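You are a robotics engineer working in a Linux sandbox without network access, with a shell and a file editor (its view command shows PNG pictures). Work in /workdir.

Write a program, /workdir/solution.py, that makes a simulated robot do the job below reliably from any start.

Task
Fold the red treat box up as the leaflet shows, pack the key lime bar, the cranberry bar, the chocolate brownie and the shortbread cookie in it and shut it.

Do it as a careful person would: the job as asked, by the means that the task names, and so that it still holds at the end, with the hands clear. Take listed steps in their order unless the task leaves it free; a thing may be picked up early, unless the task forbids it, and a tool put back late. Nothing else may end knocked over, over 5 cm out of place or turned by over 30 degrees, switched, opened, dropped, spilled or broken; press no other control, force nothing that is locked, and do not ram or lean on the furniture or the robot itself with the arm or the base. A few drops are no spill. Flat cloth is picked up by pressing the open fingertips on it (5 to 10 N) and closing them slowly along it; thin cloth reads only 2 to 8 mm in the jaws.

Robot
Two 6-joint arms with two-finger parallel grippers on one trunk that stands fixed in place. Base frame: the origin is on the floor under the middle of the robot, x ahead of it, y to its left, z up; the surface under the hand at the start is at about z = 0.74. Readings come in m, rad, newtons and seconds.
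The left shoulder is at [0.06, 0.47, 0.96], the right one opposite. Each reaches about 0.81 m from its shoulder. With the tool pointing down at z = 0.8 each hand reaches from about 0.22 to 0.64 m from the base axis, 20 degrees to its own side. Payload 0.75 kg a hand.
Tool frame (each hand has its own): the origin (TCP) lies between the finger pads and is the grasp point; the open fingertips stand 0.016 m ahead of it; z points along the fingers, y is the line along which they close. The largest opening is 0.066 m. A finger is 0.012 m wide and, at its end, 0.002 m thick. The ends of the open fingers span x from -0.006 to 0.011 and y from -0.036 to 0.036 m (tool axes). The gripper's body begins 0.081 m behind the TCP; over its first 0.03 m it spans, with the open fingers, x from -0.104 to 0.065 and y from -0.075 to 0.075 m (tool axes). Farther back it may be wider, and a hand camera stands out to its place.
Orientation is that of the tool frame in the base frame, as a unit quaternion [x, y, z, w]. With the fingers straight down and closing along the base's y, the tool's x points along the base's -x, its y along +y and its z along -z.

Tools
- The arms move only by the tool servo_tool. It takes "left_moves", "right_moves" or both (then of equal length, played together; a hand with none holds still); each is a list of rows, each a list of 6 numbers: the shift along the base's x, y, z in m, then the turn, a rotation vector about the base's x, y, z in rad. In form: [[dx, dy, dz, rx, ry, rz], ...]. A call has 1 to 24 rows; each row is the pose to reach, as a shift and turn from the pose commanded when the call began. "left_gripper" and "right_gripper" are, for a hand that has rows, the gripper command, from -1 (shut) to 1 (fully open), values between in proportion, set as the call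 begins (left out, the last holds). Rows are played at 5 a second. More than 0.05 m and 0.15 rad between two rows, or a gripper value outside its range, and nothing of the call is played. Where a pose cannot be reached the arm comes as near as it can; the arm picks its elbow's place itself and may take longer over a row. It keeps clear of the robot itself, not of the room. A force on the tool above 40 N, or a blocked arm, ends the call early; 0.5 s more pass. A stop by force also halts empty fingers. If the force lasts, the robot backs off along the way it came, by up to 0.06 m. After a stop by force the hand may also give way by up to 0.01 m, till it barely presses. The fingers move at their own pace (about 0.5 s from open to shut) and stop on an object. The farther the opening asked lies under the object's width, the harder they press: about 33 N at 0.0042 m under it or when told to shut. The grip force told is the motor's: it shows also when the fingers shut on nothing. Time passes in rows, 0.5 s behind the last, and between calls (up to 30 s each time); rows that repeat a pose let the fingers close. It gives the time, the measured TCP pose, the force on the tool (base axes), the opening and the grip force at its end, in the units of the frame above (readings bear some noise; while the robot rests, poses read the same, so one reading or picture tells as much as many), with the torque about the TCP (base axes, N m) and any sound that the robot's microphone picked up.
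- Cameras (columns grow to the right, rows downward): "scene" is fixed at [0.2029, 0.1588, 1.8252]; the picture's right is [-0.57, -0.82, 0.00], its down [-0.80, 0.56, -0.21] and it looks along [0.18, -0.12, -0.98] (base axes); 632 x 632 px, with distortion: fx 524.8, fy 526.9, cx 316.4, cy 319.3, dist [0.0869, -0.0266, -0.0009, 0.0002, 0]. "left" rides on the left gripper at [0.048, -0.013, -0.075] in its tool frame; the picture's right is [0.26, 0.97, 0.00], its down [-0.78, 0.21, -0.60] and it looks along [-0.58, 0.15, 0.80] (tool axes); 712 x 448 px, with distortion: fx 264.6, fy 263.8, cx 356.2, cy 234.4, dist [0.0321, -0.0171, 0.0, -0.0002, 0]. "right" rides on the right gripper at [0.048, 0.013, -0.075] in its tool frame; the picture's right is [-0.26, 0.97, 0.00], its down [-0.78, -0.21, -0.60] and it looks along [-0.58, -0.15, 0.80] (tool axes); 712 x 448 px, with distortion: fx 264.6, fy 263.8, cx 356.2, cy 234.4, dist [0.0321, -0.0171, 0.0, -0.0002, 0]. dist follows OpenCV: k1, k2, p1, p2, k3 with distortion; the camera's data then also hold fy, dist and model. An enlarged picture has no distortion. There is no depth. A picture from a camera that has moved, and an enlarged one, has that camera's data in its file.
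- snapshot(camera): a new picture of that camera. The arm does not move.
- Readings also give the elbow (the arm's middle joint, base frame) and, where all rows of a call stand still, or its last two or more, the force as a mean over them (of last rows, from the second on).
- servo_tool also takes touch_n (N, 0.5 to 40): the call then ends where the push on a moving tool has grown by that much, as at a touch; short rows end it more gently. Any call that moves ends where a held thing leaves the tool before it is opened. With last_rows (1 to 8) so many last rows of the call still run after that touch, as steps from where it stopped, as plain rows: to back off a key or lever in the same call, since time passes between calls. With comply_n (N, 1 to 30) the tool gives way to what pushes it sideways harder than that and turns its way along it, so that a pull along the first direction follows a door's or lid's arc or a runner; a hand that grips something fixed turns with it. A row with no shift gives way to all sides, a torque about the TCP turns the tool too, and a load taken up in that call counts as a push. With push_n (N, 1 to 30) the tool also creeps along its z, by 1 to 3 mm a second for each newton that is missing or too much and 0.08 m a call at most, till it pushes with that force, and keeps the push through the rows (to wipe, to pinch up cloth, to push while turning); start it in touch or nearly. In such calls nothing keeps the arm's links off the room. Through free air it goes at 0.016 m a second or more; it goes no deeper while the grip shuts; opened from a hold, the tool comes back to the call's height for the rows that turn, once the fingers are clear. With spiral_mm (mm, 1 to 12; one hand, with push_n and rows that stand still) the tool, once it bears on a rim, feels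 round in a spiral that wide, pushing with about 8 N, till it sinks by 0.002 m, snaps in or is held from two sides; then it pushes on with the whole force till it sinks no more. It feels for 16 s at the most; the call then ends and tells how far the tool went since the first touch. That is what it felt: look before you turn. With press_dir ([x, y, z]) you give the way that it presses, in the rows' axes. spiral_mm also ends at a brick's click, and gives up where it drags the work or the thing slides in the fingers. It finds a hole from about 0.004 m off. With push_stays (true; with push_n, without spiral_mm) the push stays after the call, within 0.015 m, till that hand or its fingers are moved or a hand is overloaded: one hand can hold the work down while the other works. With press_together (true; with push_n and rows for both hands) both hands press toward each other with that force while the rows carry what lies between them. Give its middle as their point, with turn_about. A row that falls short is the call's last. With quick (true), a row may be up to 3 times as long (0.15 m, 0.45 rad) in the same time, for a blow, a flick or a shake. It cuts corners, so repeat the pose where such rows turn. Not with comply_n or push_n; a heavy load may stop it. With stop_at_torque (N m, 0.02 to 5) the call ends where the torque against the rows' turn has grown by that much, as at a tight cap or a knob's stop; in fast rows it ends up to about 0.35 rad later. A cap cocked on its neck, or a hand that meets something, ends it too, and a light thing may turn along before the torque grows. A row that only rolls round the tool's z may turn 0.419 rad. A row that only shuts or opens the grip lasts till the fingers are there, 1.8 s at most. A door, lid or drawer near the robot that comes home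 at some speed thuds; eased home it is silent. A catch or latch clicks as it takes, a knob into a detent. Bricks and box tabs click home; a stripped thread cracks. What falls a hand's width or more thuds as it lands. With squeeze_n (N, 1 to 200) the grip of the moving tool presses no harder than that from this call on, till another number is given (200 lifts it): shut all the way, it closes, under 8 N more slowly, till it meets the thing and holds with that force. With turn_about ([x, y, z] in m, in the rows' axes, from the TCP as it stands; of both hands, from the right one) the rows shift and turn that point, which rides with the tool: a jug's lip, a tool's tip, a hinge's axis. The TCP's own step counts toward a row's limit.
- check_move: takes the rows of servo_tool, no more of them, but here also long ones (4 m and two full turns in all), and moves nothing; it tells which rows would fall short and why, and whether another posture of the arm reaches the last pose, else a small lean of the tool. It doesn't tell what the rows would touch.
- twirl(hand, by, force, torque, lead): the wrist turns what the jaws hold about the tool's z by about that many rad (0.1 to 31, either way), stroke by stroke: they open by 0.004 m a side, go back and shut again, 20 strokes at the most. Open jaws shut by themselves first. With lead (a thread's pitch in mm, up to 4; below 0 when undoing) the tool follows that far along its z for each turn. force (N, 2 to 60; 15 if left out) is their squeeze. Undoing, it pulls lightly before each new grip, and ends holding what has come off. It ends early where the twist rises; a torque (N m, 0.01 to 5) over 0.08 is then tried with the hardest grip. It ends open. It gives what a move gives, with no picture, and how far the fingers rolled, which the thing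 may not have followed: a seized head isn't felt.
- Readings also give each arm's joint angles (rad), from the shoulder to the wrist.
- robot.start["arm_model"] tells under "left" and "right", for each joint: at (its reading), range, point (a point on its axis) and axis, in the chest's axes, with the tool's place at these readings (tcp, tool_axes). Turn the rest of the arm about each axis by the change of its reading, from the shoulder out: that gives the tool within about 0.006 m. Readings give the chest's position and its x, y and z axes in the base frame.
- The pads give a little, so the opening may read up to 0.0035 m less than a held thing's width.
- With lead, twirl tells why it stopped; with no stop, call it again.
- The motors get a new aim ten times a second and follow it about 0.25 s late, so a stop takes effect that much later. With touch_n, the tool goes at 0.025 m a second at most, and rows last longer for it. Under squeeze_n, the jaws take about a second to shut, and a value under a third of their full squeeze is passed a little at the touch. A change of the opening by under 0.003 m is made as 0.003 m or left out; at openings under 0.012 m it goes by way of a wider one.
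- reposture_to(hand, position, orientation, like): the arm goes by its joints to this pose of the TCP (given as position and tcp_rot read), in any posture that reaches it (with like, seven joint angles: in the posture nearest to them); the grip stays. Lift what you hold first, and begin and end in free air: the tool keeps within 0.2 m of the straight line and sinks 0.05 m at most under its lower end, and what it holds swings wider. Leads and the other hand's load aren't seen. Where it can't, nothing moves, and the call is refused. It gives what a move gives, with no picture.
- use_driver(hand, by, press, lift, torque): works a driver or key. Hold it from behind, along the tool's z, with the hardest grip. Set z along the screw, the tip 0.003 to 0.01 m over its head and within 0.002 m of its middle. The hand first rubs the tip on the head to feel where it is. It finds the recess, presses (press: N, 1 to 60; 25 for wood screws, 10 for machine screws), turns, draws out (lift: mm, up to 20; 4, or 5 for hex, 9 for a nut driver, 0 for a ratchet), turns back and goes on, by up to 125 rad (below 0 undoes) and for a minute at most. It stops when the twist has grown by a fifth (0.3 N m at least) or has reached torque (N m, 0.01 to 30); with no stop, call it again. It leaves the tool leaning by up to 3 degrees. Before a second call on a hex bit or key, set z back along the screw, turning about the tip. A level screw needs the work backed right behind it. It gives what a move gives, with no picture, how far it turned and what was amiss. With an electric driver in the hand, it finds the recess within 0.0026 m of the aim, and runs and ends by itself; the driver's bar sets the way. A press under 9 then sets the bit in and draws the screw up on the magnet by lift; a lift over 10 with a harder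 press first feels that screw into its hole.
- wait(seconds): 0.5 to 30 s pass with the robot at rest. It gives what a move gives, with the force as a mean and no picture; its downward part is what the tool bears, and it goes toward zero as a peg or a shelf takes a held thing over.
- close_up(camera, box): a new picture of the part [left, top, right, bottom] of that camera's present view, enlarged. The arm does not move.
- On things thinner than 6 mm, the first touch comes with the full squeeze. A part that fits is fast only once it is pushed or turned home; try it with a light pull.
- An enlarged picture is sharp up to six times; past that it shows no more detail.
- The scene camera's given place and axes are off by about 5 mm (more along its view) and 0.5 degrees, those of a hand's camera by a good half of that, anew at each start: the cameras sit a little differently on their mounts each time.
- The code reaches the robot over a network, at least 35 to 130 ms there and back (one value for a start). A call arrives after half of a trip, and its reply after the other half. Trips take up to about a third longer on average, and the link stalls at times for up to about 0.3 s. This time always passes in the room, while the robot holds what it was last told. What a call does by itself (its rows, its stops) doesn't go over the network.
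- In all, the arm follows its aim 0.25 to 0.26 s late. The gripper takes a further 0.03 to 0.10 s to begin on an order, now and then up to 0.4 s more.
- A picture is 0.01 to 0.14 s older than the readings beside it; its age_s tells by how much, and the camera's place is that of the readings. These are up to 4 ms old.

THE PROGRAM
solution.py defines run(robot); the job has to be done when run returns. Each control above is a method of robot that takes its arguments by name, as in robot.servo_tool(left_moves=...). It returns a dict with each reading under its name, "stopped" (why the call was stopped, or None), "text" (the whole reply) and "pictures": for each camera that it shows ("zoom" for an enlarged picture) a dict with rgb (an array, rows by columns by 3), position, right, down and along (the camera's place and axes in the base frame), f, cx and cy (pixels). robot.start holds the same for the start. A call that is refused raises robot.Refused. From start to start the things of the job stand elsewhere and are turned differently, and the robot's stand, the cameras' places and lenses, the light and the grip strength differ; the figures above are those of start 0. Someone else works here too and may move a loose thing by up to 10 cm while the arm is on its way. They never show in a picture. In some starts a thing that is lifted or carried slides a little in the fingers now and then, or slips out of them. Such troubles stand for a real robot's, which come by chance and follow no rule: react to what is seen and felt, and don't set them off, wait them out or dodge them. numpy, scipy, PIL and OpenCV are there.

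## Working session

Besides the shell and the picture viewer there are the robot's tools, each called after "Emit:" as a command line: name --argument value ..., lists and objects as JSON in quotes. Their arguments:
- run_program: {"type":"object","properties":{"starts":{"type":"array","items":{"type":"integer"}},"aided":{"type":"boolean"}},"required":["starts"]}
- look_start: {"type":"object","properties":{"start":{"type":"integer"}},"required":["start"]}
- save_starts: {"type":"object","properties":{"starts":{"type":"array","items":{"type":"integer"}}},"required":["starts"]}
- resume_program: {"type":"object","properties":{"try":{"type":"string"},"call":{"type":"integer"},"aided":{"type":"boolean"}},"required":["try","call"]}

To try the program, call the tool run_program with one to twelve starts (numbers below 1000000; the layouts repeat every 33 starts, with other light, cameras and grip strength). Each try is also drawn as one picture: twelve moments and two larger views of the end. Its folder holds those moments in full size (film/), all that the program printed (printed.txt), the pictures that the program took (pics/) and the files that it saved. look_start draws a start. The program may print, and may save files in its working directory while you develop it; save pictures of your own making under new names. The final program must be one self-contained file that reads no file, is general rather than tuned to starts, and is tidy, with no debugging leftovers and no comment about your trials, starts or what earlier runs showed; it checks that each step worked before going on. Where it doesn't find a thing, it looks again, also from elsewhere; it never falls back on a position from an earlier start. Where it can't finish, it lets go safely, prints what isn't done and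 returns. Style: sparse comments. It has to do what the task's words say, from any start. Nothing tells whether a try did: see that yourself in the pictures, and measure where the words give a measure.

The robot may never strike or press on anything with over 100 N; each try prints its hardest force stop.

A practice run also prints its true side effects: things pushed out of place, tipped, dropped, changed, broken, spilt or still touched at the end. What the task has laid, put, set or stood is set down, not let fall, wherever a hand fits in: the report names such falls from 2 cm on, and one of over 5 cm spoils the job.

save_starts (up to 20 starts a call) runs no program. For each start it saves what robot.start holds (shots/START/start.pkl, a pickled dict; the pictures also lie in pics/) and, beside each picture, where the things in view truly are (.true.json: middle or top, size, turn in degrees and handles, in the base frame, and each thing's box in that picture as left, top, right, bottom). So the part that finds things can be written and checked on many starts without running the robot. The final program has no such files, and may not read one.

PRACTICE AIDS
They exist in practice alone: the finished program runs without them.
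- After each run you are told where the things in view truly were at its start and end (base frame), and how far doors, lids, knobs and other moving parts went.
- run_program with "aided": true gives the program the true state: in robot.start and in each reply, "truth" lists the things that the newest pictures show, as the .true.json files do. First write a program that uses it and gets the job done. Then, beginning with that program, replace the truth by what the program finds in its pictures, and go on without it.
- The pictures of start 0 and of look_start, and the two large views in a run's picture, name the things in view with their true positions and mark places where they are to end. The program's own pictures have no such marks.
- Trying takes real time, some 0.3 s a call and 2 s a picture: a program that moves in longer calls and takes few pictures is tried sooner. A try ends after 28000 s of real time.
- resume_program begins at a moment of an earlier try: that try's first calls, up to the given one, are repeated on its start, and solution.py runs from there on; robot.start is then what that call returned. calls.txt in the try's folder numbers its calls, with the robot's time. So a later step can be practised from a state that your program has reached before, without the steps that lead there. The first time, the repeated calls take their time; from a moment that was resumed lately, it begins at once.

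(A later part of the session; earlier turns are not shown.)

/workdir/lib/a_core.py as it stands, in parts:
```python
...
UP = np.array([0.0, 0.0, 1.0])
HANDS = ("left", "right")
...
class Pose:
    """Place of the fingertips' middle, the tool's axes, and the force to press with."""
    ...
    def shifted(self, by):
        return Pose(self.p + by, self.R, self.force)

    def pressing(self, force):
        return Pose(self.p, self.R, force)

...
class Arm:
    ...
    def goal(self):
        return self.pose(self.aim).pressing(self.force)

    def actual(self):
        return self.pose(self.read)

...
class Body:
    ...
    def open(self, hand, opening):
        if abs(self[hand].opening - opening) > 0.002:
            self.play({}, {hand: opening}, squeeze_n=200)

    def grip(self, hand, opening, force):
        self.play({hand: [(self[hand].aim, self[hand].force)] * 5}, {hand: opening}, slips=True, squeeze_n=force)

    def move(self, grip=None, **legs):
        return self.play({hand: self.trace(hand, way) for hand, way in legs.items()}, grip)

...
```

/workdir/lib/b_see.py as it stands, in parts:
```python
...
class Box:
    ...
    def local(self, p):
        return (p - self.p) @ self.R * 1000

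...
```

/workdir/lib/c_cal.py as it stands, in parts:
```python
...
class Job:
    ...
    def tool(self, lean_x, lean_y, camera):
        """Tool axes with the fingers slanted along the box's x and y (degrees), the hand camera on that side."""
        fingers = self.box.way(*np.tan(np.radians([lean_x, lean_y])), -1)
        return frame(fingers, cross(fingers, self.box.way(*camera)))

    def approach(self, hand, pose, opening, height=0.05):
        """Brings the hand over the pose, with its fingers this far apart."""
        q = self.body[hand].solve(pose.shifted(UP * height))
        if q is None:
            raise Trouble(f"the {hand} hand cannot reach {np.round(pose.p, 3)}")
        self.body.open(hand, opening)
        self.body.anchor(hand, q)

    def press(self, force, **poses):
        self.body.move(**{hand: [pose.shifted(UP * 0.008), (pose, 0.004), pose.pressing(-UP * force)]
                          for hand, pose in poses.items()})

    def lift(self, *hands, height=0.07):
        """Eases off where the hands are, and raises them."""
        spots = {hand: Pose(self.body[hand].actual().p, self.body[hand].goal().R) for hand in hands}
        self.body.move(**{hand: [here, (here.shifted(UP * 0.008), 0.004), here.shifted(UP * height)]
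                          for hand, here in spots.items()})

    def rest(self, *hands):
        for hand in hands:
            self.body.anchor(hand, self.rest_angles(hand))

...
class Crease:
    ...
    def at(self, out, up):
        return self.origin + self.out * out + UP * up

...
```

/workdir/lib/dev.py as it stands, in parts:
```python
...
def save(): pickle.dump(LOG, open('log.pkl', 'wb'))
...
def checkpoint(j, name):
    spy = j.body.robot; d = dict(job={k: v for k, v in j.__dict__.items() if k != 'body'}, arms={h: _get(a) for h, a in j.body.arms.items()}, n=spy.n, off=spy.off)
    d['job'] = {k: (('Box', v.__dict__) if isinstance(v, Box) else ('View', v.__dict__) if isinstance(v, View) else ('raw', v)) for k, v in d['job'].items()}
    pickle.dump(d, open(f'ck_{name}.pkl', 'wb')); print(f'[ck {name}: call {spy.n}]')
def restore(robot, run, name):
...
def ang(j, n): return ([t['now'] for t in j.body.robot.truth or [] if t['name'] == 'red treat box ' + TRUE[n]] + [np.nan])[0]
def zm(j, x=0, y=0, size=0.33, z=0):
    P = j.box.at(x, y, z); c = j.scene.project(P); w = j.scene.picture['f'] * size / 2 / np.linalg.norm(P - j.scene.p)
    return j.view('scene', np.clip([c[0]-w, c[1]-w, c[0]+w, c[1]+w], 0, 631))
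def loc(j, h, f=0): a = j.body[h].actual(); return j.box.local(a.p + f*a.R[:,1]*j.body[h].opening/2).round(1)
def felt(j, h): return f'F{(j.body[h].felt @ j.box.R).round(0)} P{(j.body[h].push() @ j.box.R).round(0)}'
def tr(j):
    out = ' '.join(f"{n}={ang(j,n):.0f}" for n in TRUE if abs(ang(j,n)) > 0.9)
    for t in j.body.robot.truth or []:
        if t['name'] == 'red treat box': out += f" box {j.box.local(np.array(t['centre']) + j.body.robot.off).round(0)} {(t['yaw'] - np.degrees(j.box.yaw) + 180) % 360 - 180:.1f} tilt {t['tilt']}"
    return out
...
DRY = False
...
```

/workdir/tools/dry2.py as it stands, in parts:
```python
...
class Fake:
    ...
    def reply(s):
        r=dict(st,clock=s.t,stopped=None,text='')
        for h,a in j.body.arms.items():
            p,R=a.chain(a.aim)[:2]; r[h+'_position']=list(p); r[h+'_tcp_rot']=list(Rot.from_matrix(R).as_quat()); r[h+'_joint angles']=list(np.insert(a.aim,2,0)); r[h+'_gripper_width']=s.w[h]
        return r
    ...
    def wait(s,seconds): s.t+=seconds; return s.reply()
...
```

```bash
cd /workdir
cat > exp/e20.py <<'EOF'
def seat(j, show):
    b = j.body
    j.lift("right")
    wall = j.box.local(b["left"].actual().p)[1]
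    pose = Pose(j.box.at(55, wall - 5, 54), j.tool(0, -57, (-1, 0)))
    j.approach("right", pose, 0, 0.03)
    j.press(6, right=pose); show('on')
    b.grip('left', 0, 7); show('light')
    for force in (12, 17, 22, 26):
        b.move(right=[pose.shifted(-UP * 0.002).pressing(-UP * force)]); b.wait(1); show(f'seat {force}')
def run(robot):
    j = restore(robot, '032_start18', 'pinched'); b = j.body
    def show(tag):
        if DRY: return
        zm(j, 0, -80, 0.22, 30); a = b['right']
        print(tag, f'w{b["left"].opening*1000:.1f} g{b.reply["left_grip_force"]}', loc(j,'right'), 'e', ((a.actual().p-a.goal().p)@j.box.R*1000).round(0), 'F', (a.felt@j.box.R).round(0), [ang(j, n) for n in ('front','top','inner','near side','near front ear')], *[e[-40:] for e in EXTRA]); EXTRA.clear()
    try:
        seat(j, show); checkpoint(j, 'pressed')
        j.lift('right', height=0.03); show('off'); b.open("left", 0.04); show('open'); j.lift('left');  j.rest(*HANDS); zm(j, 0, -80, 0.25, 30); print(tr(j)); checkpoint(j, 'rolled')
    finally: save()
EOF
./mk exp/e20.py; python tools/dry2.py "0.417,0.126,181" "j.box.angles.update({n:88 for n in NAMES if 'ear' in n.split()[-1] or 'side' in n or n in ('front','top','inner')})" "j.hold('right',0,62,20,42)" "j.roll_front()" "seat(j,lambda t:None)" 
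```

```text
j.box.angles.update({n:88 for n in NAMES if 'ear'  0s 
j.hold('right',0,62,20,42) 7s table=30 box=29 leaflet=136 lim=13 reach=71 platform=143 hands=255 q4=35 -dq=-4
j.roll_front() 15s table=92 box=45 leaflet=61 lim=21 reach=74 platform=216 hands=43 q4=73 -dq=-3
TROUBLE the right hand cannot reach [0.361 0.208 0.798]
seat(j,lambda t:None) 5s table=30 box=22 leaflet=136 q4=35 lim=6[approach:654<seat:936] reach=25 platform=131 -dq=-4 hands=28[approach:654<seat:936]
```

```bash
cd /workdir && for v in "-25,-57,(-1,0)" "-35,-57,(-1,0)" "-35,-60,(-1,0)" "-25,-62,(-1,0)" "-35,-60,(1,0)"; do sed "s/j.tool(0, -57, (-1, 0))/j.tool($v)/" exp/e20.py > /tmp/e.py; ./mk /tmp/e.py; echo $v; python tools/dry2.py "0.417,0.126,181" "j.box.angles.update({n:88 for n in NAMES if 'ear' in n.split()[-1] or 'side' in n or n in ('front','top','inner')})" "j.hold('right',0,62,20,42)" "j.roll_front()" "seat(j,lambda t:None)" | tail -n +4; done
```

```text
-25,-57,(-1,0)
seat(j,lambda t:None) 15s table=30 box=1[press:657<seat:937] leaflet=62 q4=10[seat:940] lim=7[seat:940] reach=44 platform=14[seat:940] -dq=-8 hands=35
-35,-57,(-1,0)
seat(j,lambda t:None) 15s table=29 box=1[seat:940] leaflet=62 q4=1[seat:940] lim=8[seat:940] reach=48 platform=1[seat:940] -dq=-4 hands=37
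-35,-60,(-1,0)
seat(j,lambda t:None) 15s table=24[seat:940] box=1[press:657<seat:937] leaflet=62 q4=4[press:657<seat:937] lim=8[seat:940] reach=51 platform=4[seat:940] -dq=-31[press:657<seat:937] hands=14[approach:654<seat:936]
-25,-62,(-1,0)
seat(j,lambda t:None) 15s table=23[seat:940] box=1[seat:940] leaflet=62 q4=13[press:657<seat:937] lim=7[seat:940] reach=48 platform=18[seat:940] -dq=-8 hands=1[approach:654<seat:936]
-35,-60,(1,0)
seat(j,lambda t:None) 15s table=25[seat:940] box=2[seat:940] leaflet=62 q4=4[press:657<seat:937] lim=8[seat:940] reach=50 platform=62 -dq=-27[press:657<seat:937] hands=36
```

```bash
cd /workdir; ls; ls lib exp tools runs; wc -l lib/*
```

```text
exp
lib
mk
pics
runs
shots
solution.py
start0
tools
view
exp:
e1.py
e10.py
e11.py
e12.py
e13.py
e14.py
e15.py
e16.py
e17.py
e18.py
e19.py
e2.py
e20.py
e3.py
e4.py
e5.py
e6.py
e7.py
e8.py
e9.py
none.py

lib:
a_core.py
b_see.py
c_cal.py
d0.py
dev.py
k0.py

runs:
002_start0
003_start0
004_start13
005_start1
005_start13
005_start5
006_start13
007_start13
008_start13
009_start13
010_start13
011_start13
012_start13
013_start13
014_start13
015_start18
015_start2
016_start18
017_start18
018_start18
019_start18
020_start18
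021_start18
022_start18
023_start18
024_start18
025_start18
026_start18
027_start18
028_start18
029_start18
030_start18
031_start18
032_start18
033_start18
034_start18

tools:
cmdest.py
ctl.py
ctl2.py
ctl3.py
dry.py
dry2.py
fing.py
fit0.py
kin0.py
kin1.py
mont.py
ortho0.py
ortho1.py
replay.py
summ.py
t_scene.py
tips.py
  298 lib/a_core.py
  259 lib/b_see.py
  293 lib/c_cal.py
   44 lib/d0.py
   80 lib/dev.py
   24 lib/k0.py
  998 total
```

```bash
cd /workdir; cat lib/a_core.py
```

```text
"""Folds the red treat box, packs the four treats in it and shuts it."""
import cv2
import numpy as np
from scipy.optimize import least_squares
from scipy.spatial.transform import Rotation

UP = np.array([0.0, 0.0, 1.0])
HANDS = ("left", "right")


class Trouble(Exception):
    """A step cannot be done."""


def unit(v):
    v = np.asarray(v, float)
    return v / np.linalg.norm(v)


def cross(a, b):
    return np.array([a[1] * b[2] - a[2] * b[1], a[2] * b[0] - a[0] * b[2], a[0] * b[1] - a[1] * b[0]])


def rot(v):
    return cv2.Rodrigues(np.asarray(v, float))[0]


def rotvec(R):
    w = np.array([R[2, 1] - R[1, 2], R[0, 2] - R[2, 0], R[1, 0] - R[0, 1]]) / 2
    sine, cosine = np.linalg.norm(w), (np.trace(R) - 1) / 2
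    if cosine < -0.9:
        return Rotation.from_matrix(R).as_rotvec()
    return w * (np.arctan2(sine, cosine) / sine if sine > 1e-9 else 1.0)


def orthonormal(M):
    U, _, V = np.linalg.svd(M)
    return U @ V


def frame(z, y):
    """Tool axes with the fingers along z, closing as nearly along y as can be."""
    z = unit(z)
    y = unit(np.asarray(y, float) - z * np.dot(y, z))
    return np.column_stack([cross(y, z), y, z])


# ---------------------------------------------------------------- arms

TIP = np.array([0.004, 0.0, 0.0165])
JOINTS = [0, 1, 3, 4, 5, 6]
# Joint servos: stiffness, sag under the arm's weight, and the dead band of their friction.
STIFFNESS = np.array([120.0, 265.0, 227.0, 40.0, 120.0, 10.4])
SAG = np.array([[0, 3.46, -2.65, -0.9, -2.3, 0], [0, 2.2, 4.22, 6.2, 13.4, 0]]) / 1000
BAND = np.array([[5.8, 3.35, 10.7, 5.2, 3.3, 7.4], [0, 1.48, -0.4, 4.0, -1.5, 0]]) / 1000


class Pose:
    """Place of the fingertips' middle, the tool's axes, and the force to press with."""

    def __init__(self, p, R, force=(0, 0, 0)):
        self.p, self.R, self.force = np.array(p, float), R, np.array(force, float)

    def shifted(self, by):
        return Pose(self.p + by, self.R, self.force)

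    def pressing(self, force):
        return Pose(self.p, self.R, force)

    def toward(self, other, part):
        return Pose(self.p + (other.p - self.p) * part, rot(rotvec(other.R @ self.R.T) * part) @ self.R,
                    self.force + (other.force - self.force) * part)


class Arm:
    """Kinematics of one arm. True angles are the motors' readings plus `offsets`."""

    UPPER, CRANK, FORE, TOOL = 0.30586, 0.19611, 0.3, 0.1997

    def __init__(self, name, start):
        model = start["arm_model"][name]
        self.name = name
        self.range = np.array(model["range"])[JOINTS]
        self.shoulder = np.array(model["point"][1]) + np.round(start["chest position"], 3)
        self.sense = np.sign(model["axis"][0][2])
        self.offsets, self.shift = np.zeros(6), np.zeros(3)
        self.side, self.force = np.zeros(6), np.zeros(3)
        self.update(start)
        self.aim, self.command = self.read, self.measured
        camera, (p, R) = start["pictures"][name], self.chain(self.read)[:2]
        self.given_mount = (R.T @ (camera["position"] - p),
                            R.T @ orthonormal(np.column_stack([camera[k] for k in ("right", "down", "along")])))
        self.mount_error = np.zeros(6)

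    def chain(self, q):
        """TCP place and axes, and each joint's axis and a point on it."""
        waist = rot(UP * self.sense * q[0])
        fore = waist @ rot([0, q[1] + q[2], 0])
        rolled = fore @ rot(UP * self.sense * q[3])
        R = rolled @ rot([0, q[4], 0]) @ rot(UP * self.sense * q[5])
        elbow = self.shoulder + waist @ [np.sin(q[1] + self.CRANK), 0, np.cos(q[1] + self.CRANK)] * self.UPPER
        wrist = elbow + fore[:, 2] * self.FORE
        axes = np.array([UP * self.sense, waist[:, 1], waist[:, 1], fore[:, 2] * self.sense, rolled[:, 1],
                         R[:, 2] * self.sense])
        return wrist + R[:, 2] * self.TOOL, R, axes, np.array([self.shoulder] * 2 + [elbow] + [wrist] * 3)

    def pose(self, read):
        """True pose of the fingertips at these motor angles."""
        p, R = self.chain(read + self.offsets)[:2]
        return Pose(p + self.shift + R @ TIP, R)

    def camera(self, read):
        """True place and axes of the hand's camera at these motor angles."""
        p, R = self.chain(read + self.offsets)[:2]
        return (p + self.shift + R @ (self.given_mount[0] + self.mount_error[:3]),
                R @ rot(self.mount_error[3:]) @ self.given_mount[1])

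    def calibrate(self, sightings):
        """Fits the arm's errors to sightings: motor angles, camera place, axes and their covariance."""
        prior = np.repeat([0.05, 0.015, 0.0035, 0.005], [6, 3, 3, 3])
        noise = np.diag(np.repeat([0.0005, 0.003], 3) ** 2)
        whiten = [np.linalg.inv(np.linalg.cholesky(s[3] + noise)) for s in sightings]

        def misfits(x):
            self.offsets, self.shift, self.mount_error = x[:6], x[6:9], x[9:]
            rows = []
            for (read, p, R, _), W in zip(sightings, whiten):
                place, axes = self.camera(read)
                rows.append(W @ np.r_[place - p, rotvec(axes @ R.T)])
            return np.r_[np.ravel(rows), x / prior]

        x = least_squares(misfits, np.r_[self.offsets, self.shift, self.mount_error], x_scale=prior).x
        x = least_squares(misfits, x, x_scale=prior, loss="cauchy", f_scale=2).x
        return np.linalg.norm(misfits(x)[:-15].reshape(-1, 6), axis=1)

    def solve(self, pose, near=None):
        """Motor angles for a true pose, next to `near` or with the forearm least twisted; None if out of reach."""
        wrist = pose.p - pose.R @ (TIP + UP * self.TOOL) - self.shift - self.shoulder
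        cosine = (wrist @ wrist - self.UPPER ** 2 - self.FORE ** 2) / (2 * self.UPPER * self.FORE)
        if abs(cosine) > 0.995:
            return None
        bend, heading = np.arccos(cosine), np.arctan2(wrist[1], wrist[0])
        upper = np.arctan2(np.hypot(*wrist[:2]), wrist[2]) - np.arctan2(
            self.FORE * np.sin(bend), self.UPPER + self.FORE * cosine)
        M = rot([0, -upper - bend, 0]) @ rot(-UP * heading) @ pose.R
        options = [np.array([heading * self.sense, upper - self.CRANK, bend + self.CRANK,
                             np.arctan2(s * M[1, 2], s * M[0, 2]) * self.sense, s * np.arccos(min(M[2, 2], 1.0)),
                             np.arctan2(s * M[2, 1], -s * M[2, 0]) * self.sense]) - self.offsets for s in (1, -1)]
        options = [q for q in options if np.all(q > self.range[:, 0] + 0.05) and np.all(q < self.range[:, 1] - 0.05)
                   and (near is None or abs(q - near).max() < 0.9)]
        return min(options, key=lambda q: abs(q[3]) + 0.3 * abs(q[5]), default=None)

    def goal(self):
        return self.pose(self.aim).pressing(self.force)

    def actual(self):
        return self.pose(self.read)

    def weight(self, q):
        """Torque of the arm's own weight on each joint."""
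        p, R, axes, points = self.chain(q)
        masses = ((1, (points[1] + points[2]) / 2, 0.8), (2, (points[2] + points[4]) / 2, 0.75),
                  (5, p - R @ [0.01, 0, 0.11], 0.8))
        torque = np.zeros(6)
        for last, centre, mass in masses:
            torque[:last + 1] += (np.cross(axes, centre - points) @ UP)[:last + 1] * -9.81 * mass
        return torque

    def lead(self, q, side, force):
        """The TCP pose to command so that the soft joints come to rest at q, pressing with force."""
        weight = self.weight(q)
        p, R, axes, points = self.chain(q)
        load = np.cross(axes, p + R @ TIP - points) @ force
        aim = q - SAG[0] - SAG[1] * weight + side * (BAND[0] + BAND[1] * abs(weight)) + load / STIFFNESS
        return self.chain(np.clip(aim, self.range[:, 0] + 0.005, self.range[:, 1] - 0.005))[:2]

    def head_for(self, q, force):
        self.side = np.clip(self.side + (q - self.aim) / 0.002, -1, 1)
        self.aim, self.force, self.command = q, force, self.lead(q, self.side, force)
        return self.command

    def push(self):
        """The force that the fingertips put on things, judged from how far the joints lag."""
        p, R, axes, points = self.chain(self.read)
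        levers, weights = np.cross(axes, p + R @ TIP - points), 1 / (STIFFNESS * BAND[0])
        return self.force + np.linalg.lstsq(levers * weights[:, None], (self.aim - self.read) * STIFFNESS * weights)[0]

    def update(self, reply):
        self.opening = reply[self.name + "_gripper_width"]
        self.felt = np.array(reply[self.name + "_force"])
        self.measured = (np.array(reply[self.name + "_position"]),
                         Rotation.from_quat(reply[self.name + "_tcp_rot"]).as_matrix())
        coarse = np.array(reply[self.name + "_joint angles"])[JOINTS]
        # The position reads finer than the angles do.
        p, _, axes, points = self.chain(coarse)
        self.read = coarse + np.linalg.pinv(np.cross(axes, p - points).T, 1e-3) @ (self.measured[0] - p)


class Body:
    """Moves both arms along true poses, making up for sag and friction."""

    def __init__(self, robot):
        self.robot = robot
        self.arms = {hand: Arm(hand, robot.start) for hand in HANDS}
        self.take(robot.start)

    def __getitem__(self, hand):
        return self.arms[hand]

    def take(self, reply):
        self.reply = reply
        for arm in self.arms.values():
            arm.update(reply)

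    def anchor(self, hand, q):
        """Goes to q by the joints, after which the commanded pose is known exactly."""
        arm = self[hand]
        arm.side, arm.force = np.where(abs(q - arm.read) > 0.02, np.sign(q - arm.read), arm.side), np.zeros(3)
        p, R = arm.lead(q, arm.side, arm.force)
        self.take(self.robot.reposture_to(hand=hand, position=p.tolist(), like=np.insert(q, 2, 0).tolist(),
                                          orientation=Rotation.from_matrix(R).as_quat().tolist()))
        arm.aim, arm.command = q, (p, R)

    def trace(self, hand, legs, start=None):
        """Rows (angles, force) for straight legs, each a Pose or (Pose, metres a row)."""
        arm = self[hand]
        q, force = (arm.aim, arm.force) if start is None else start
        here, rows = arm.pose(q).pressing(force), []
        for leg in legs:
            to, step = leg if isinstance(leg, tuple) else (leg, 0.035)
            count = max(1, int(np.ceil(max(np.linalg.norm(to.p - here.p) / step,
                                           np.linalg.norm(rotvec(to.R @ here.R.T)) / min(0.12, step * 15),
                                           np.linalg.norm(to.force - here.force) / 6) - 0.01)))
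            for i in range(1, count + 1):
                pose = here.toward(to, i / count)
                q = arm.solve(pose, q)
                if q is None:
                    raise Trouble(f"the {hand} hand cannot reach {np.round(pose.p, 3)}")
                rows.append((q, pose.force))
            here = to
        return rows

    def swing(self, hand, q, start=None):
        """Rows that go to q straight in joint space."""
        arm = self[hand]
        first = arm.aim if start is None else start
        poses = [arm.pose(first + (q - first) * part) for part in np.linspace(0, 1, 9)]
        count = int(np.ceil(8 * max(max(np.linalg.norm(b.p - a.p) / 0.04, np.linalg.norm(rotvec(b.R @ a.R.T)) / 0.125)
                                    for a, b in zip(poses, poses[1:]))))
        count = max(count, int(abs(q - first).max() / 0.25) + 1)
        return [(first + (q - first) * i / count, np.zeros(3)) for i in range(1, count + 1)]

    def open(self, hand, opening):
        if abs(self[hand].opening - opening) > 0.002:
            self.play({}, {hand: opening}, squeeze_n=200)

    def grip(self, hand, opening, force):
        self.play({hand: [(self[hand].aim, self[hand].force)] * 5}, {hand: opening}, slips=True, squeeze_n=force)

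    def move(self, grip=None, **legs):
        return self.play({hand: self.trace(hand, way) for hand, way in legs.items()}, grip)

    def play(self, rows, grip=None, slips=False, **options):
        """Plays rows of one or both arms; the shorter list waits at its end."""
        rows = dict(rows)
        for hand in grip or {}:
            options[hand + "_gripper"] = float(np.clip(grip[hand] / 0.033 - 1, -1, 1))
            rows.setdefault(hand, [(self[hand].aim, self[hand].force)])
        commands, origins = [], {hand: self[hand].command for hand in rows}
        for i in range(max(len(way) for way in rows.values())):
            ends = {hand: (self[hand].command, self[hand].head_for(*way[min(i, len(way) - 1)]))
                    for hand, way in rows.items()}
            count = 1 + int(max(max(np.linalg.norm(b[0] - a[0]) / 0.049, np.linalg.norm(rotvec(b[1] @ a[1].T)) / 0.145)
                                for a, b in ends.values()))
            commands += [{hand: (a[0] + (b[0] - a[0]) * part, rot(rotvec(b[1] @ a[1].T) * part) @ a[1])
                          for hand, (a, b) in ends.items()} for part in np.arange(1, count + 1) / count]
        for first in range(0, len(commands), 24):
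            batch = commands[first:first + 24]
            moves = {hand + "_moves": [np.r_[row[hand][0] - p, rotvec(row[hand][1] @ R.T)].tolist() for row in batch]
                     for hand, (p, R) in origins.items()}
            origins = batch[-1]
            self.take(self.robot.servo_tool(**moves, **options))
            options = {}
            if self.reply["stopped"]:
                for arm in self.arms.values():
                    arm.aim, arm.command, arm.force = arm.read, arm.measured, np.zeros(3)
                if slips and "left the tool" in self.reply["stopped"]:
                    break
                raise Trouble(self.reply["stopped"])
        return self.reply

    def wait(self, seconds):
        self.take(self.robot.wait(seconds=seconds))

    def look(self, camera, box=None):
        if box is None:
            return self.robot.snapshot(camera=camera)["pictures"][camera]
        return self.robot.close_up(camera=camera, box=[int(v) for v in box])["pictures"]["zoom"]
```

```bash
cd /workdir; cat lib/c_cal.py
```

```text
# ---------------------------------------------------------------- the job

def leaning(arm, p, tilt, aside=0, roll=0):
    """Tool axes at p, tilted away from the shoulder and to the left, then rolled (degrees)."""
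    out = unit((p - arm.shoulder) * [1, 1, 0])
    left = cross(UP, out)
    z = unit(out * np.tan(np.radians(tilt)) + left * np.tan(np.radians(aside)) - UP)
    return rot(-z * np.radians(roll)) @ frame(z, left)


def touching(p, axes, force=(0, 0, 0)):
    """The pose at which the lower corner of slanted fingertips is as high as p."""
    return Pose(p + UP * 0.0045 * abs(axes[2, 0]), axes, force)


class Job:
    def __init__(self, robot):
        self.body = Body(robot)
        self.scene = View(robot.start["pictures"]["scene"])
        self.scene_turn, self.scene_shift = np.eye(3), np.zeros(3)
        self.box = None

    def view(self, camera, part=None):
        """A new picture, with its camera where it truly is."""
        view = View(self.body.look(camera, part))
        if camera == "scene":
            view.p, view.R = view.p + self.scene_shift, self.scene_turn @ view.R
        else:
            arm = self.body[camera]
            view.p, view.R = arm.camera(arm.read)
        return view

    def rest_angles(self, hand):
        arm = self.body[hand]
        p = np.array([0.33, 0.38 if hand == "left" else -0.38, 0.98])
        return arm.solve(Pose(p, leaning(arm, p, 0, roll=0)))

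    def survey(self):
        for hand in HANDS[::-1]:
            self.body.anchor(hand, self.rest_angles(hand))
        self.scene = self.view("scene")
        box, share = find_blank([self.scene])
        if share < 0.5:
            raise Trouble("the flat box was not found")
        self.box = fit_box([self.scene], box, reaches=(6, 4, 3, 3))[0]
        view = self.locate(reaches=(8, 5, 3, 3))[0]
        p, R = view.p, view.R
        fit_view(view, self.box, (5, 3, 3, 3))
        self.scene_shift, self.scene_turn = view.p - p, view.R @ R.T

    def calibrate(self, hand):
        """Finds the arm's errors from pictures of the flat box."""
        arm, sightings = self.body[hand], []
        turn = 1 if hand == "left" else -1
        for along, height, tilt, aside, roll in (
                (60, 0.2, 0, 0, 0), (60, 0.12, 25, 20, -40), (20, 0.16, 15, -25, -85), (40, 0.1, 35, 0, -15),
                (0, 0.13, 20, 25, 45), (30, 0.17, 10, 0, 90), (60, 0.1, 0, -20, 30), (0, 0.2, 30, 0, 140),
                (-30, 0.09, 30, 0, 0)):
            target = self.box.at(0, 40 - turn * along)
            for extra in range(0, 30, 5):
                R = leaning(arm, target, tilt + extra, turn * aside, turn * roll)
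                sight = R @ unit([-0.2, 0, 1])
                p = target + sight * height / sight[2]
                q = arm.solve(Pose(np.minimum(p, [0.46, 1, 2]), R))
                if q is not None and abs(q[4]) > 0.25:
                    break
            else:
                continue
            self.body.anchor(hand, q)
            view = self.view(hand)
            information, count = fit_view(view, self.box, (36, 28, 20, 12, 6, 4, 3, 3)[min(len(sightings), 2):])
            if count > 60:
                sightings.append((arm.read, view.p, view.R, np.linalg.inv(information)))
                misfits = arm.calibrate(sightings)
        self.rest(hand)

    def locate(self, **options):
        """Finds the box anew in the scene camera's picture."""
        corners = self.scene.project([self.box.at(x, y) for x in (-170, 170) for y in (-220, 350)])
        view = self.view("scene", np.clip(np.r_[corners.min(0), corners.max(0)], 0, 631))
        self.box, spread, count = fit_box([view], self.box, **options)
        return view, spread, count

    def tool(self, lean_x, lean_y, camera):
        """Tool axes with the fingers slanted along the box's x and y (degrees), the hand camera on that side."""
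        fingers = self.box.way(*np.tan(np.radians([lean_x, lean_y])), -1)
        return frame(fingers, cross(fingers, self.box.way(*camera)))

    def approach(self, hand, pose, opening, height=0.05):
        """Brings the hand over the pose, with its fingers this far apart."""
        q = self.body[hand].solve(pose.shifted(UP * height))
        if q is None:
            raise Trouble(f"the {hand} hand cannot reach {np.round(pose.p, 3)}")
        self.body.open(hand, opening)
        self.body.anchor(hand, q)

    def press(self, force, **poses):
        self.body.move(**{hand: [pose.shifted(UP * 0.008), (pose, 0.004), pose.pressing(-UP * force)]
                          for hand, pose in poses.items()})

    def lift(self, *hands, height=0.07):
        """Eases off where the hands are, and raises them."""
        spots = {hand: Pose(self.body[hand].actual().p, self.body[hand].goal().R) for hand in hands}
        self.body.move(**{hand: [here, (here.shifted(UP * 0.008), 0.004), here.shifted(UP * height)]
                          for hand, here in spots.items()})

    def rest(self, *hands):
        for hand in hands:
            self.body.anchor(hand, self.rest_angles(hand))

    def drag_box(self, goal):
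        """Slides the box to its goal under both hands' fingertips."""
        spots = {"left": (self.box.at(0, -105, 2), self.tool(-15, 15, (0, -1))),
                 "right": (self.box.at(0, 150, 2), self.tool(-15, -25, (0, 1)))}
        spots = {hand: touching(*spot) for hand, spot in spots.items()}
        for hand, pose in spots.items():
            self.approach(hand, pose, 0)
        self.press(9, **spots)
        turn, rows = rotvec(goal.R @ self.box.R.T), {hand: [] for hand in HANDS}
        count = 2 + int((np.linalg.norm(goal.p - self.box.p) + 0.15 * np.linalg.norm(turn)) / 0.007)
        for hand, pose in spots.items():
            points = [self.box.p + (goal.p - self.box.p) * part + rot(turn * part) @ (pose.p - self.box.p)
                      for part in np.linspace(0, 1, count + 1)]
            rows[hand] = [Pose(b, pose.R, unit(b - a + UP * 1e-5) * 3.5 - UP * 9) for a, b in zip(points, points[1:])]
        self.body.move(**rows)
        self.lift(*HANDS)
        self.rest(*HANDS)
        self.box = Box(goal.p, goal.R, self.box.angles)
        self.locate(reaches=(40, 24, 12, 6, 4, 3, 3), shift=0.03)

    def hold(self, hand, x, y, force, lean=35):
        """Pins the box to the table with shut fingers."""
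        way = 1 if hand == "left" else -1
        pose = touching(self.box.at(x, y, 1.5), self.tool(0, way * lean, (0, -way)))
        self.approach(hand, pose, 0, 0.07)
        self.press(force, **{hand: pose})

    def prise(self, hand, crease, axes):
        """Gives a flat flap a first set: one fingertip pins the card behind the crease, the other squeezes the
        flap's edge, and the hand tilts about the first. Tells whether the edge came along."""
        arm = self.body[hand]

        def astride(inner, tilt, opening, force=(0, 0, 0)):
            turn = crease.turn(tilt)
            return Pose(inner + turn @ crease.out * opening / 2, turn @ axes, force)

        start = astride(crease.at(crease.width - 0.059, -0.0005), -2.5, 0.066)
        self.approach(hand, start, 0.066)
        self.press(20, **{hand: start})
        self.body.play({hand: [(arm.aim, arm.force)] * 4}, {hand: 0.045}, squeeze_n=11)
        opening, here = arm.opening, arm.actual()
        inner = here.p - crease.out * opening / 2
        inner[2] = TABLE + 0.002
        force = -crease.out * 3 - UP * 21
        self.body.move(**{hand: [(astride(inner, tilt, opening - 0.002, force), 0.006) for tilt in (0, 8, 16, 23)]})
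        self.body.wait(2)
        held = arm.opening > 0.042
        SAY('prise', self, hand, crease, opening)
        self.body.move(**{hand: [(astride(inner, tilt, opening - 0.001, -UP * 18), 0.008) for tilt in (16, 9)]})
        self.body.open(hand, 0.066)
        self.lift(hand)
        self.rest(hand)
        return held

    def hook(self, hand, crease, axes, gap=11):
        """Sets one open finger under a prised flap's edge. Gives the finger's pose for each angle of the flap."""
        upright = np.degrees(np.arctan2(-axes[2, 2], -axes[:, 2] @ crease.out))
        outer = axes[:, 1] * np.sign(axes[:, 1] @ crease.out) * 0.033

        def pose(angle, pull=0, squeeze=0, depth=0.009):
            radial, onward = crease.turn(angle) @ crease.out, crease.turn(angle) @ UP
            edge = crease.at(0, -CARD / 2) + radial * crease.width - onward * CARD / 2
            tip = edge - crease.turn(max(angle, upright)) @ crease.out * depth
            return touching(tip - outer, axes, onward * pull - radial * squeeze)

        start = pose(gap).shifted(crease.out * 0.008)
        self.approach(hand, start, 0.066, 0.07)
        self.body.move(**{hand: [start.shifted(UP * 0.015), (start, 0.005), (pose(gap, 0, 3), 0.004)]})
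        SAY('hooked', self, hand, crease)
        return pose

    def overfold(self, hand, crease, axes, angle):
        """Lays a prised flap over to this angle, keeps it there till the crease has set, and lets it back."""
        arm, pose, pull = self.body[hand], self.hook(hand, crease, axes), 0.22 / (crease.width - 0.005)
        self.body.move(**{hand: [(pose(a, pull * min(a / 40, 1), np.interp(a, [40, 80], [4, 0])), 0.008)
                                 for a in np.linspace(18, angle, 19)]})
        self.body.wait(1)
        SAY('arc', self, hand, crease)
        lag = (arm.goal().p - arm.actual().p) @ crease.turn(angle) @ UP
        self.body.move(**{hand: [pose(angle, pull + np.clip(lag * 1500, -4, 6))]})
        self.body.wait(7)
        SAY('dwelt', self, hand, crease)
        self.body.move(**{hand: [(pose(a, pull * max(a - 95, 0) / 70), 0.012) for a in np.linspace(angle, 72, 8)[1:]]})
        self.lift(hand)

    def fold_ear(self, hand, side, end, angle=138):
        """Sweeps an ear in far past square, pushing low down so that its side wall stays upright."""
        axes, outward, opening = self.tool(0, -end * 40, (0, end)), self.box.way(side, 0), 0.044

        def pose(degrees, push=0):
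            sine, cosine = np.sin(np.radians(degrees)), np.cos(np.radians(degrees))
            onward = self.box.way(-side * cosine, -end * sine)
            spot = self.box.at(side * (87 - 42 * sine), end * (78 + 42 * cosine), 14)
            tip = spot - onward * (bulge(axes, outward, onward, 0.031) + CARD / 2)
            return Pose(tip - outward * opening / 2, axes, onward * push)

        name = f"{SIDES[side]} {'front' if end < 0 else 'back'} ear"
        start = pose(0).shifted(outward * 0.022)
        self.approach(hand, start, opening, 0.07)
        self.body.move(**{hand: [start.shifted(UP * 0.015), (start, 0.008),
                                 *[(pose(a, 1.5), 0.009) for a in np.linspace(0, angle, 14)]]})
        self.body.wait(6)
        SAY('ear', self, hand, name, ang(self, SIDES[side] + ' side'))
        self.body.move(**{hand: [(pose(a), 0.012) for a in np.linspace(angle, 55, 8)[1:]]})
        self.lift(hand)

    def raise_front(self):
        """Stands the front wall up against the ears, and bends its upper part inward."""
        crease = Crease(self.box, "front", 0, 0.0998)
        pose = self.hook("left", crease, self.tool(0, 30, (1, 0)), gap=5)
        for part in np.array_split(np.linspace(9, 126, 24), 4):
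            self.body.move(left=[(pose(a, np.interp(a, [0, 20, 95, 115], [0, 2.5, 3, 5]), np.interp(a, [20, 50], [2, 0]),
                                       np.interp(a, [10, 40, 100, 126], [0.009, 0.014, 0.014, 0.022])), 0.012) for a in part])
            SAY(f'front {part[-1]:.0f}', self, 'left', crease, ang(self, 'top'), ang(self, 'inner'))
        self.body.wait(4)
        self.body.move(left=[(pose(a, depth=0.016), 0.015) for a in np.linspace(115, 62, 8)])
        self.lift("left", height=0.05)

    def roll_front(self):
        """One finger rolls the inner wall down over the ears while the other backs the front wall, till they pinch."""
        axes = self.tool(15, 0, (1, 0))

        def pose(y, z, opening=66, force=(0, 0, 0)):
            return Pose(self.box.at(-35, y - opening / 2, z), axes, self.box.way(*force))

        def on_wall(degrees):
            sine, cosine = np.sin(np.radians(degrees)), np.cos(np.radians(degrees))
            return -75.5 + 38 * cosine + 1.5 * sine, max(52 - 38 * sine + 1.5 * cosine, 17)

        self.approach("left", pose(-132, 82), 0.066, 0.04)
        self.body.move(left=[pose(-132, 82), (pose(-75, 86, 66, (0, 3, 0)), 0.012), *[
            (pose(*on_wall(a), 66, (0, -5 * np.sin(np.radians(min(a, -15))), -5 * np.cos(np.radians(a)))), 0.008)
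            for a in (-70, -55, -40, -25, -10, 5, 20)]])
        SAY('roll', self, 'left', 'front', ang(self, 'top'), ang(self, 'inner'))
        for a in (20, 35, 50, 62, 73, 82, 90):
            y, z = on_wall(a)
            opening = y + 82.5
            rows = self.body.trace("left", [(pose(y, z, opening, (0, 3 * (a < 55), -4 * (a < 55))), 0.006)])
            self.body.play({"left": rows}, {"left": opening / 1000}, slips=True)
            SAY(f'pinch {a} {opening:.1f}', self, 'left', 'front', ang(self, 'top'), ang(self, 'inner'), self.body.reply['left_grip_force'])
        self.body.grip("left", 0, 14)
        SAY('shut', self, 'left', 'front', ang(self, 'top'), ang(self, 'inner'), self.body.reply['left_grip_force'])

    def seat_tabs(self):
        """Presses on the top of the pinched wall till its tabs click into the floor."""
        self.lift("right")
        wall = self.box.local(self.body["left"].actual().p)[1]
        pose = touching(self.box.at(45, wall + 0.5, 53), self.tool(-20, -47, (0, 1)))
        self.approach("right", pose, 0, 0.03)
        self.press(8, right=pose)
        for force in (12, 18, 24, 30):
            self.body.move(right=[pose.shifted(-UP * 0.002).pressing(-UP * force)])
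            zm(self, 0, -80, 0.22, 30)
            SAY(f'seat {force}', self, 'right', 'front', ang(self, 'top'), ang(self, 'inner'), self.body['left'].opening)
        self.lift("right", height=0.04)
        self.rest("right")
        self.body.open("left", 0.04)
        self.lift("left")


def bulge(axes, outward, way, rise):
    """How far the finger on the outward side stands out that way from its tip, up to this height over it."""
    back, sense = np.linspace(0, 0.05, 26)[:, None], np.sign(axes[:, 1] @ outward)
    corners = np.vstack([([x, y * sense, 0] + back * [wider, thicker * sense, -1]) @ axes.T
                         for x, wider in ((-0.0045, -0.39), (0.0045, 0.21)) for y, thicker in ((0, 0.07), (0.002, 0.41))])
    return (corners[corners[:, 2] < rise] @ way).max()


class Crease:
    """A crease of a panel that lies on the table, at one place along it."""

    def __init__(self, box, name, along, width=None):
        _, way, distance, outline = PANELS[name]
        self.name, self.out, self.width = name, box.R @ way, width or (outline @ way[:2]).max() - distance
        self.origin = box.p + self.out * distance + box.R @ abs(cross(way, UP)) * along / 1000 + UP * CARD

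    def at(self, out, up):
        return self.origin + self.out * out + UP * up

    def turn(self, degrees):
        return rot(cross(self.out, UP) * np.radians(degrees))
```

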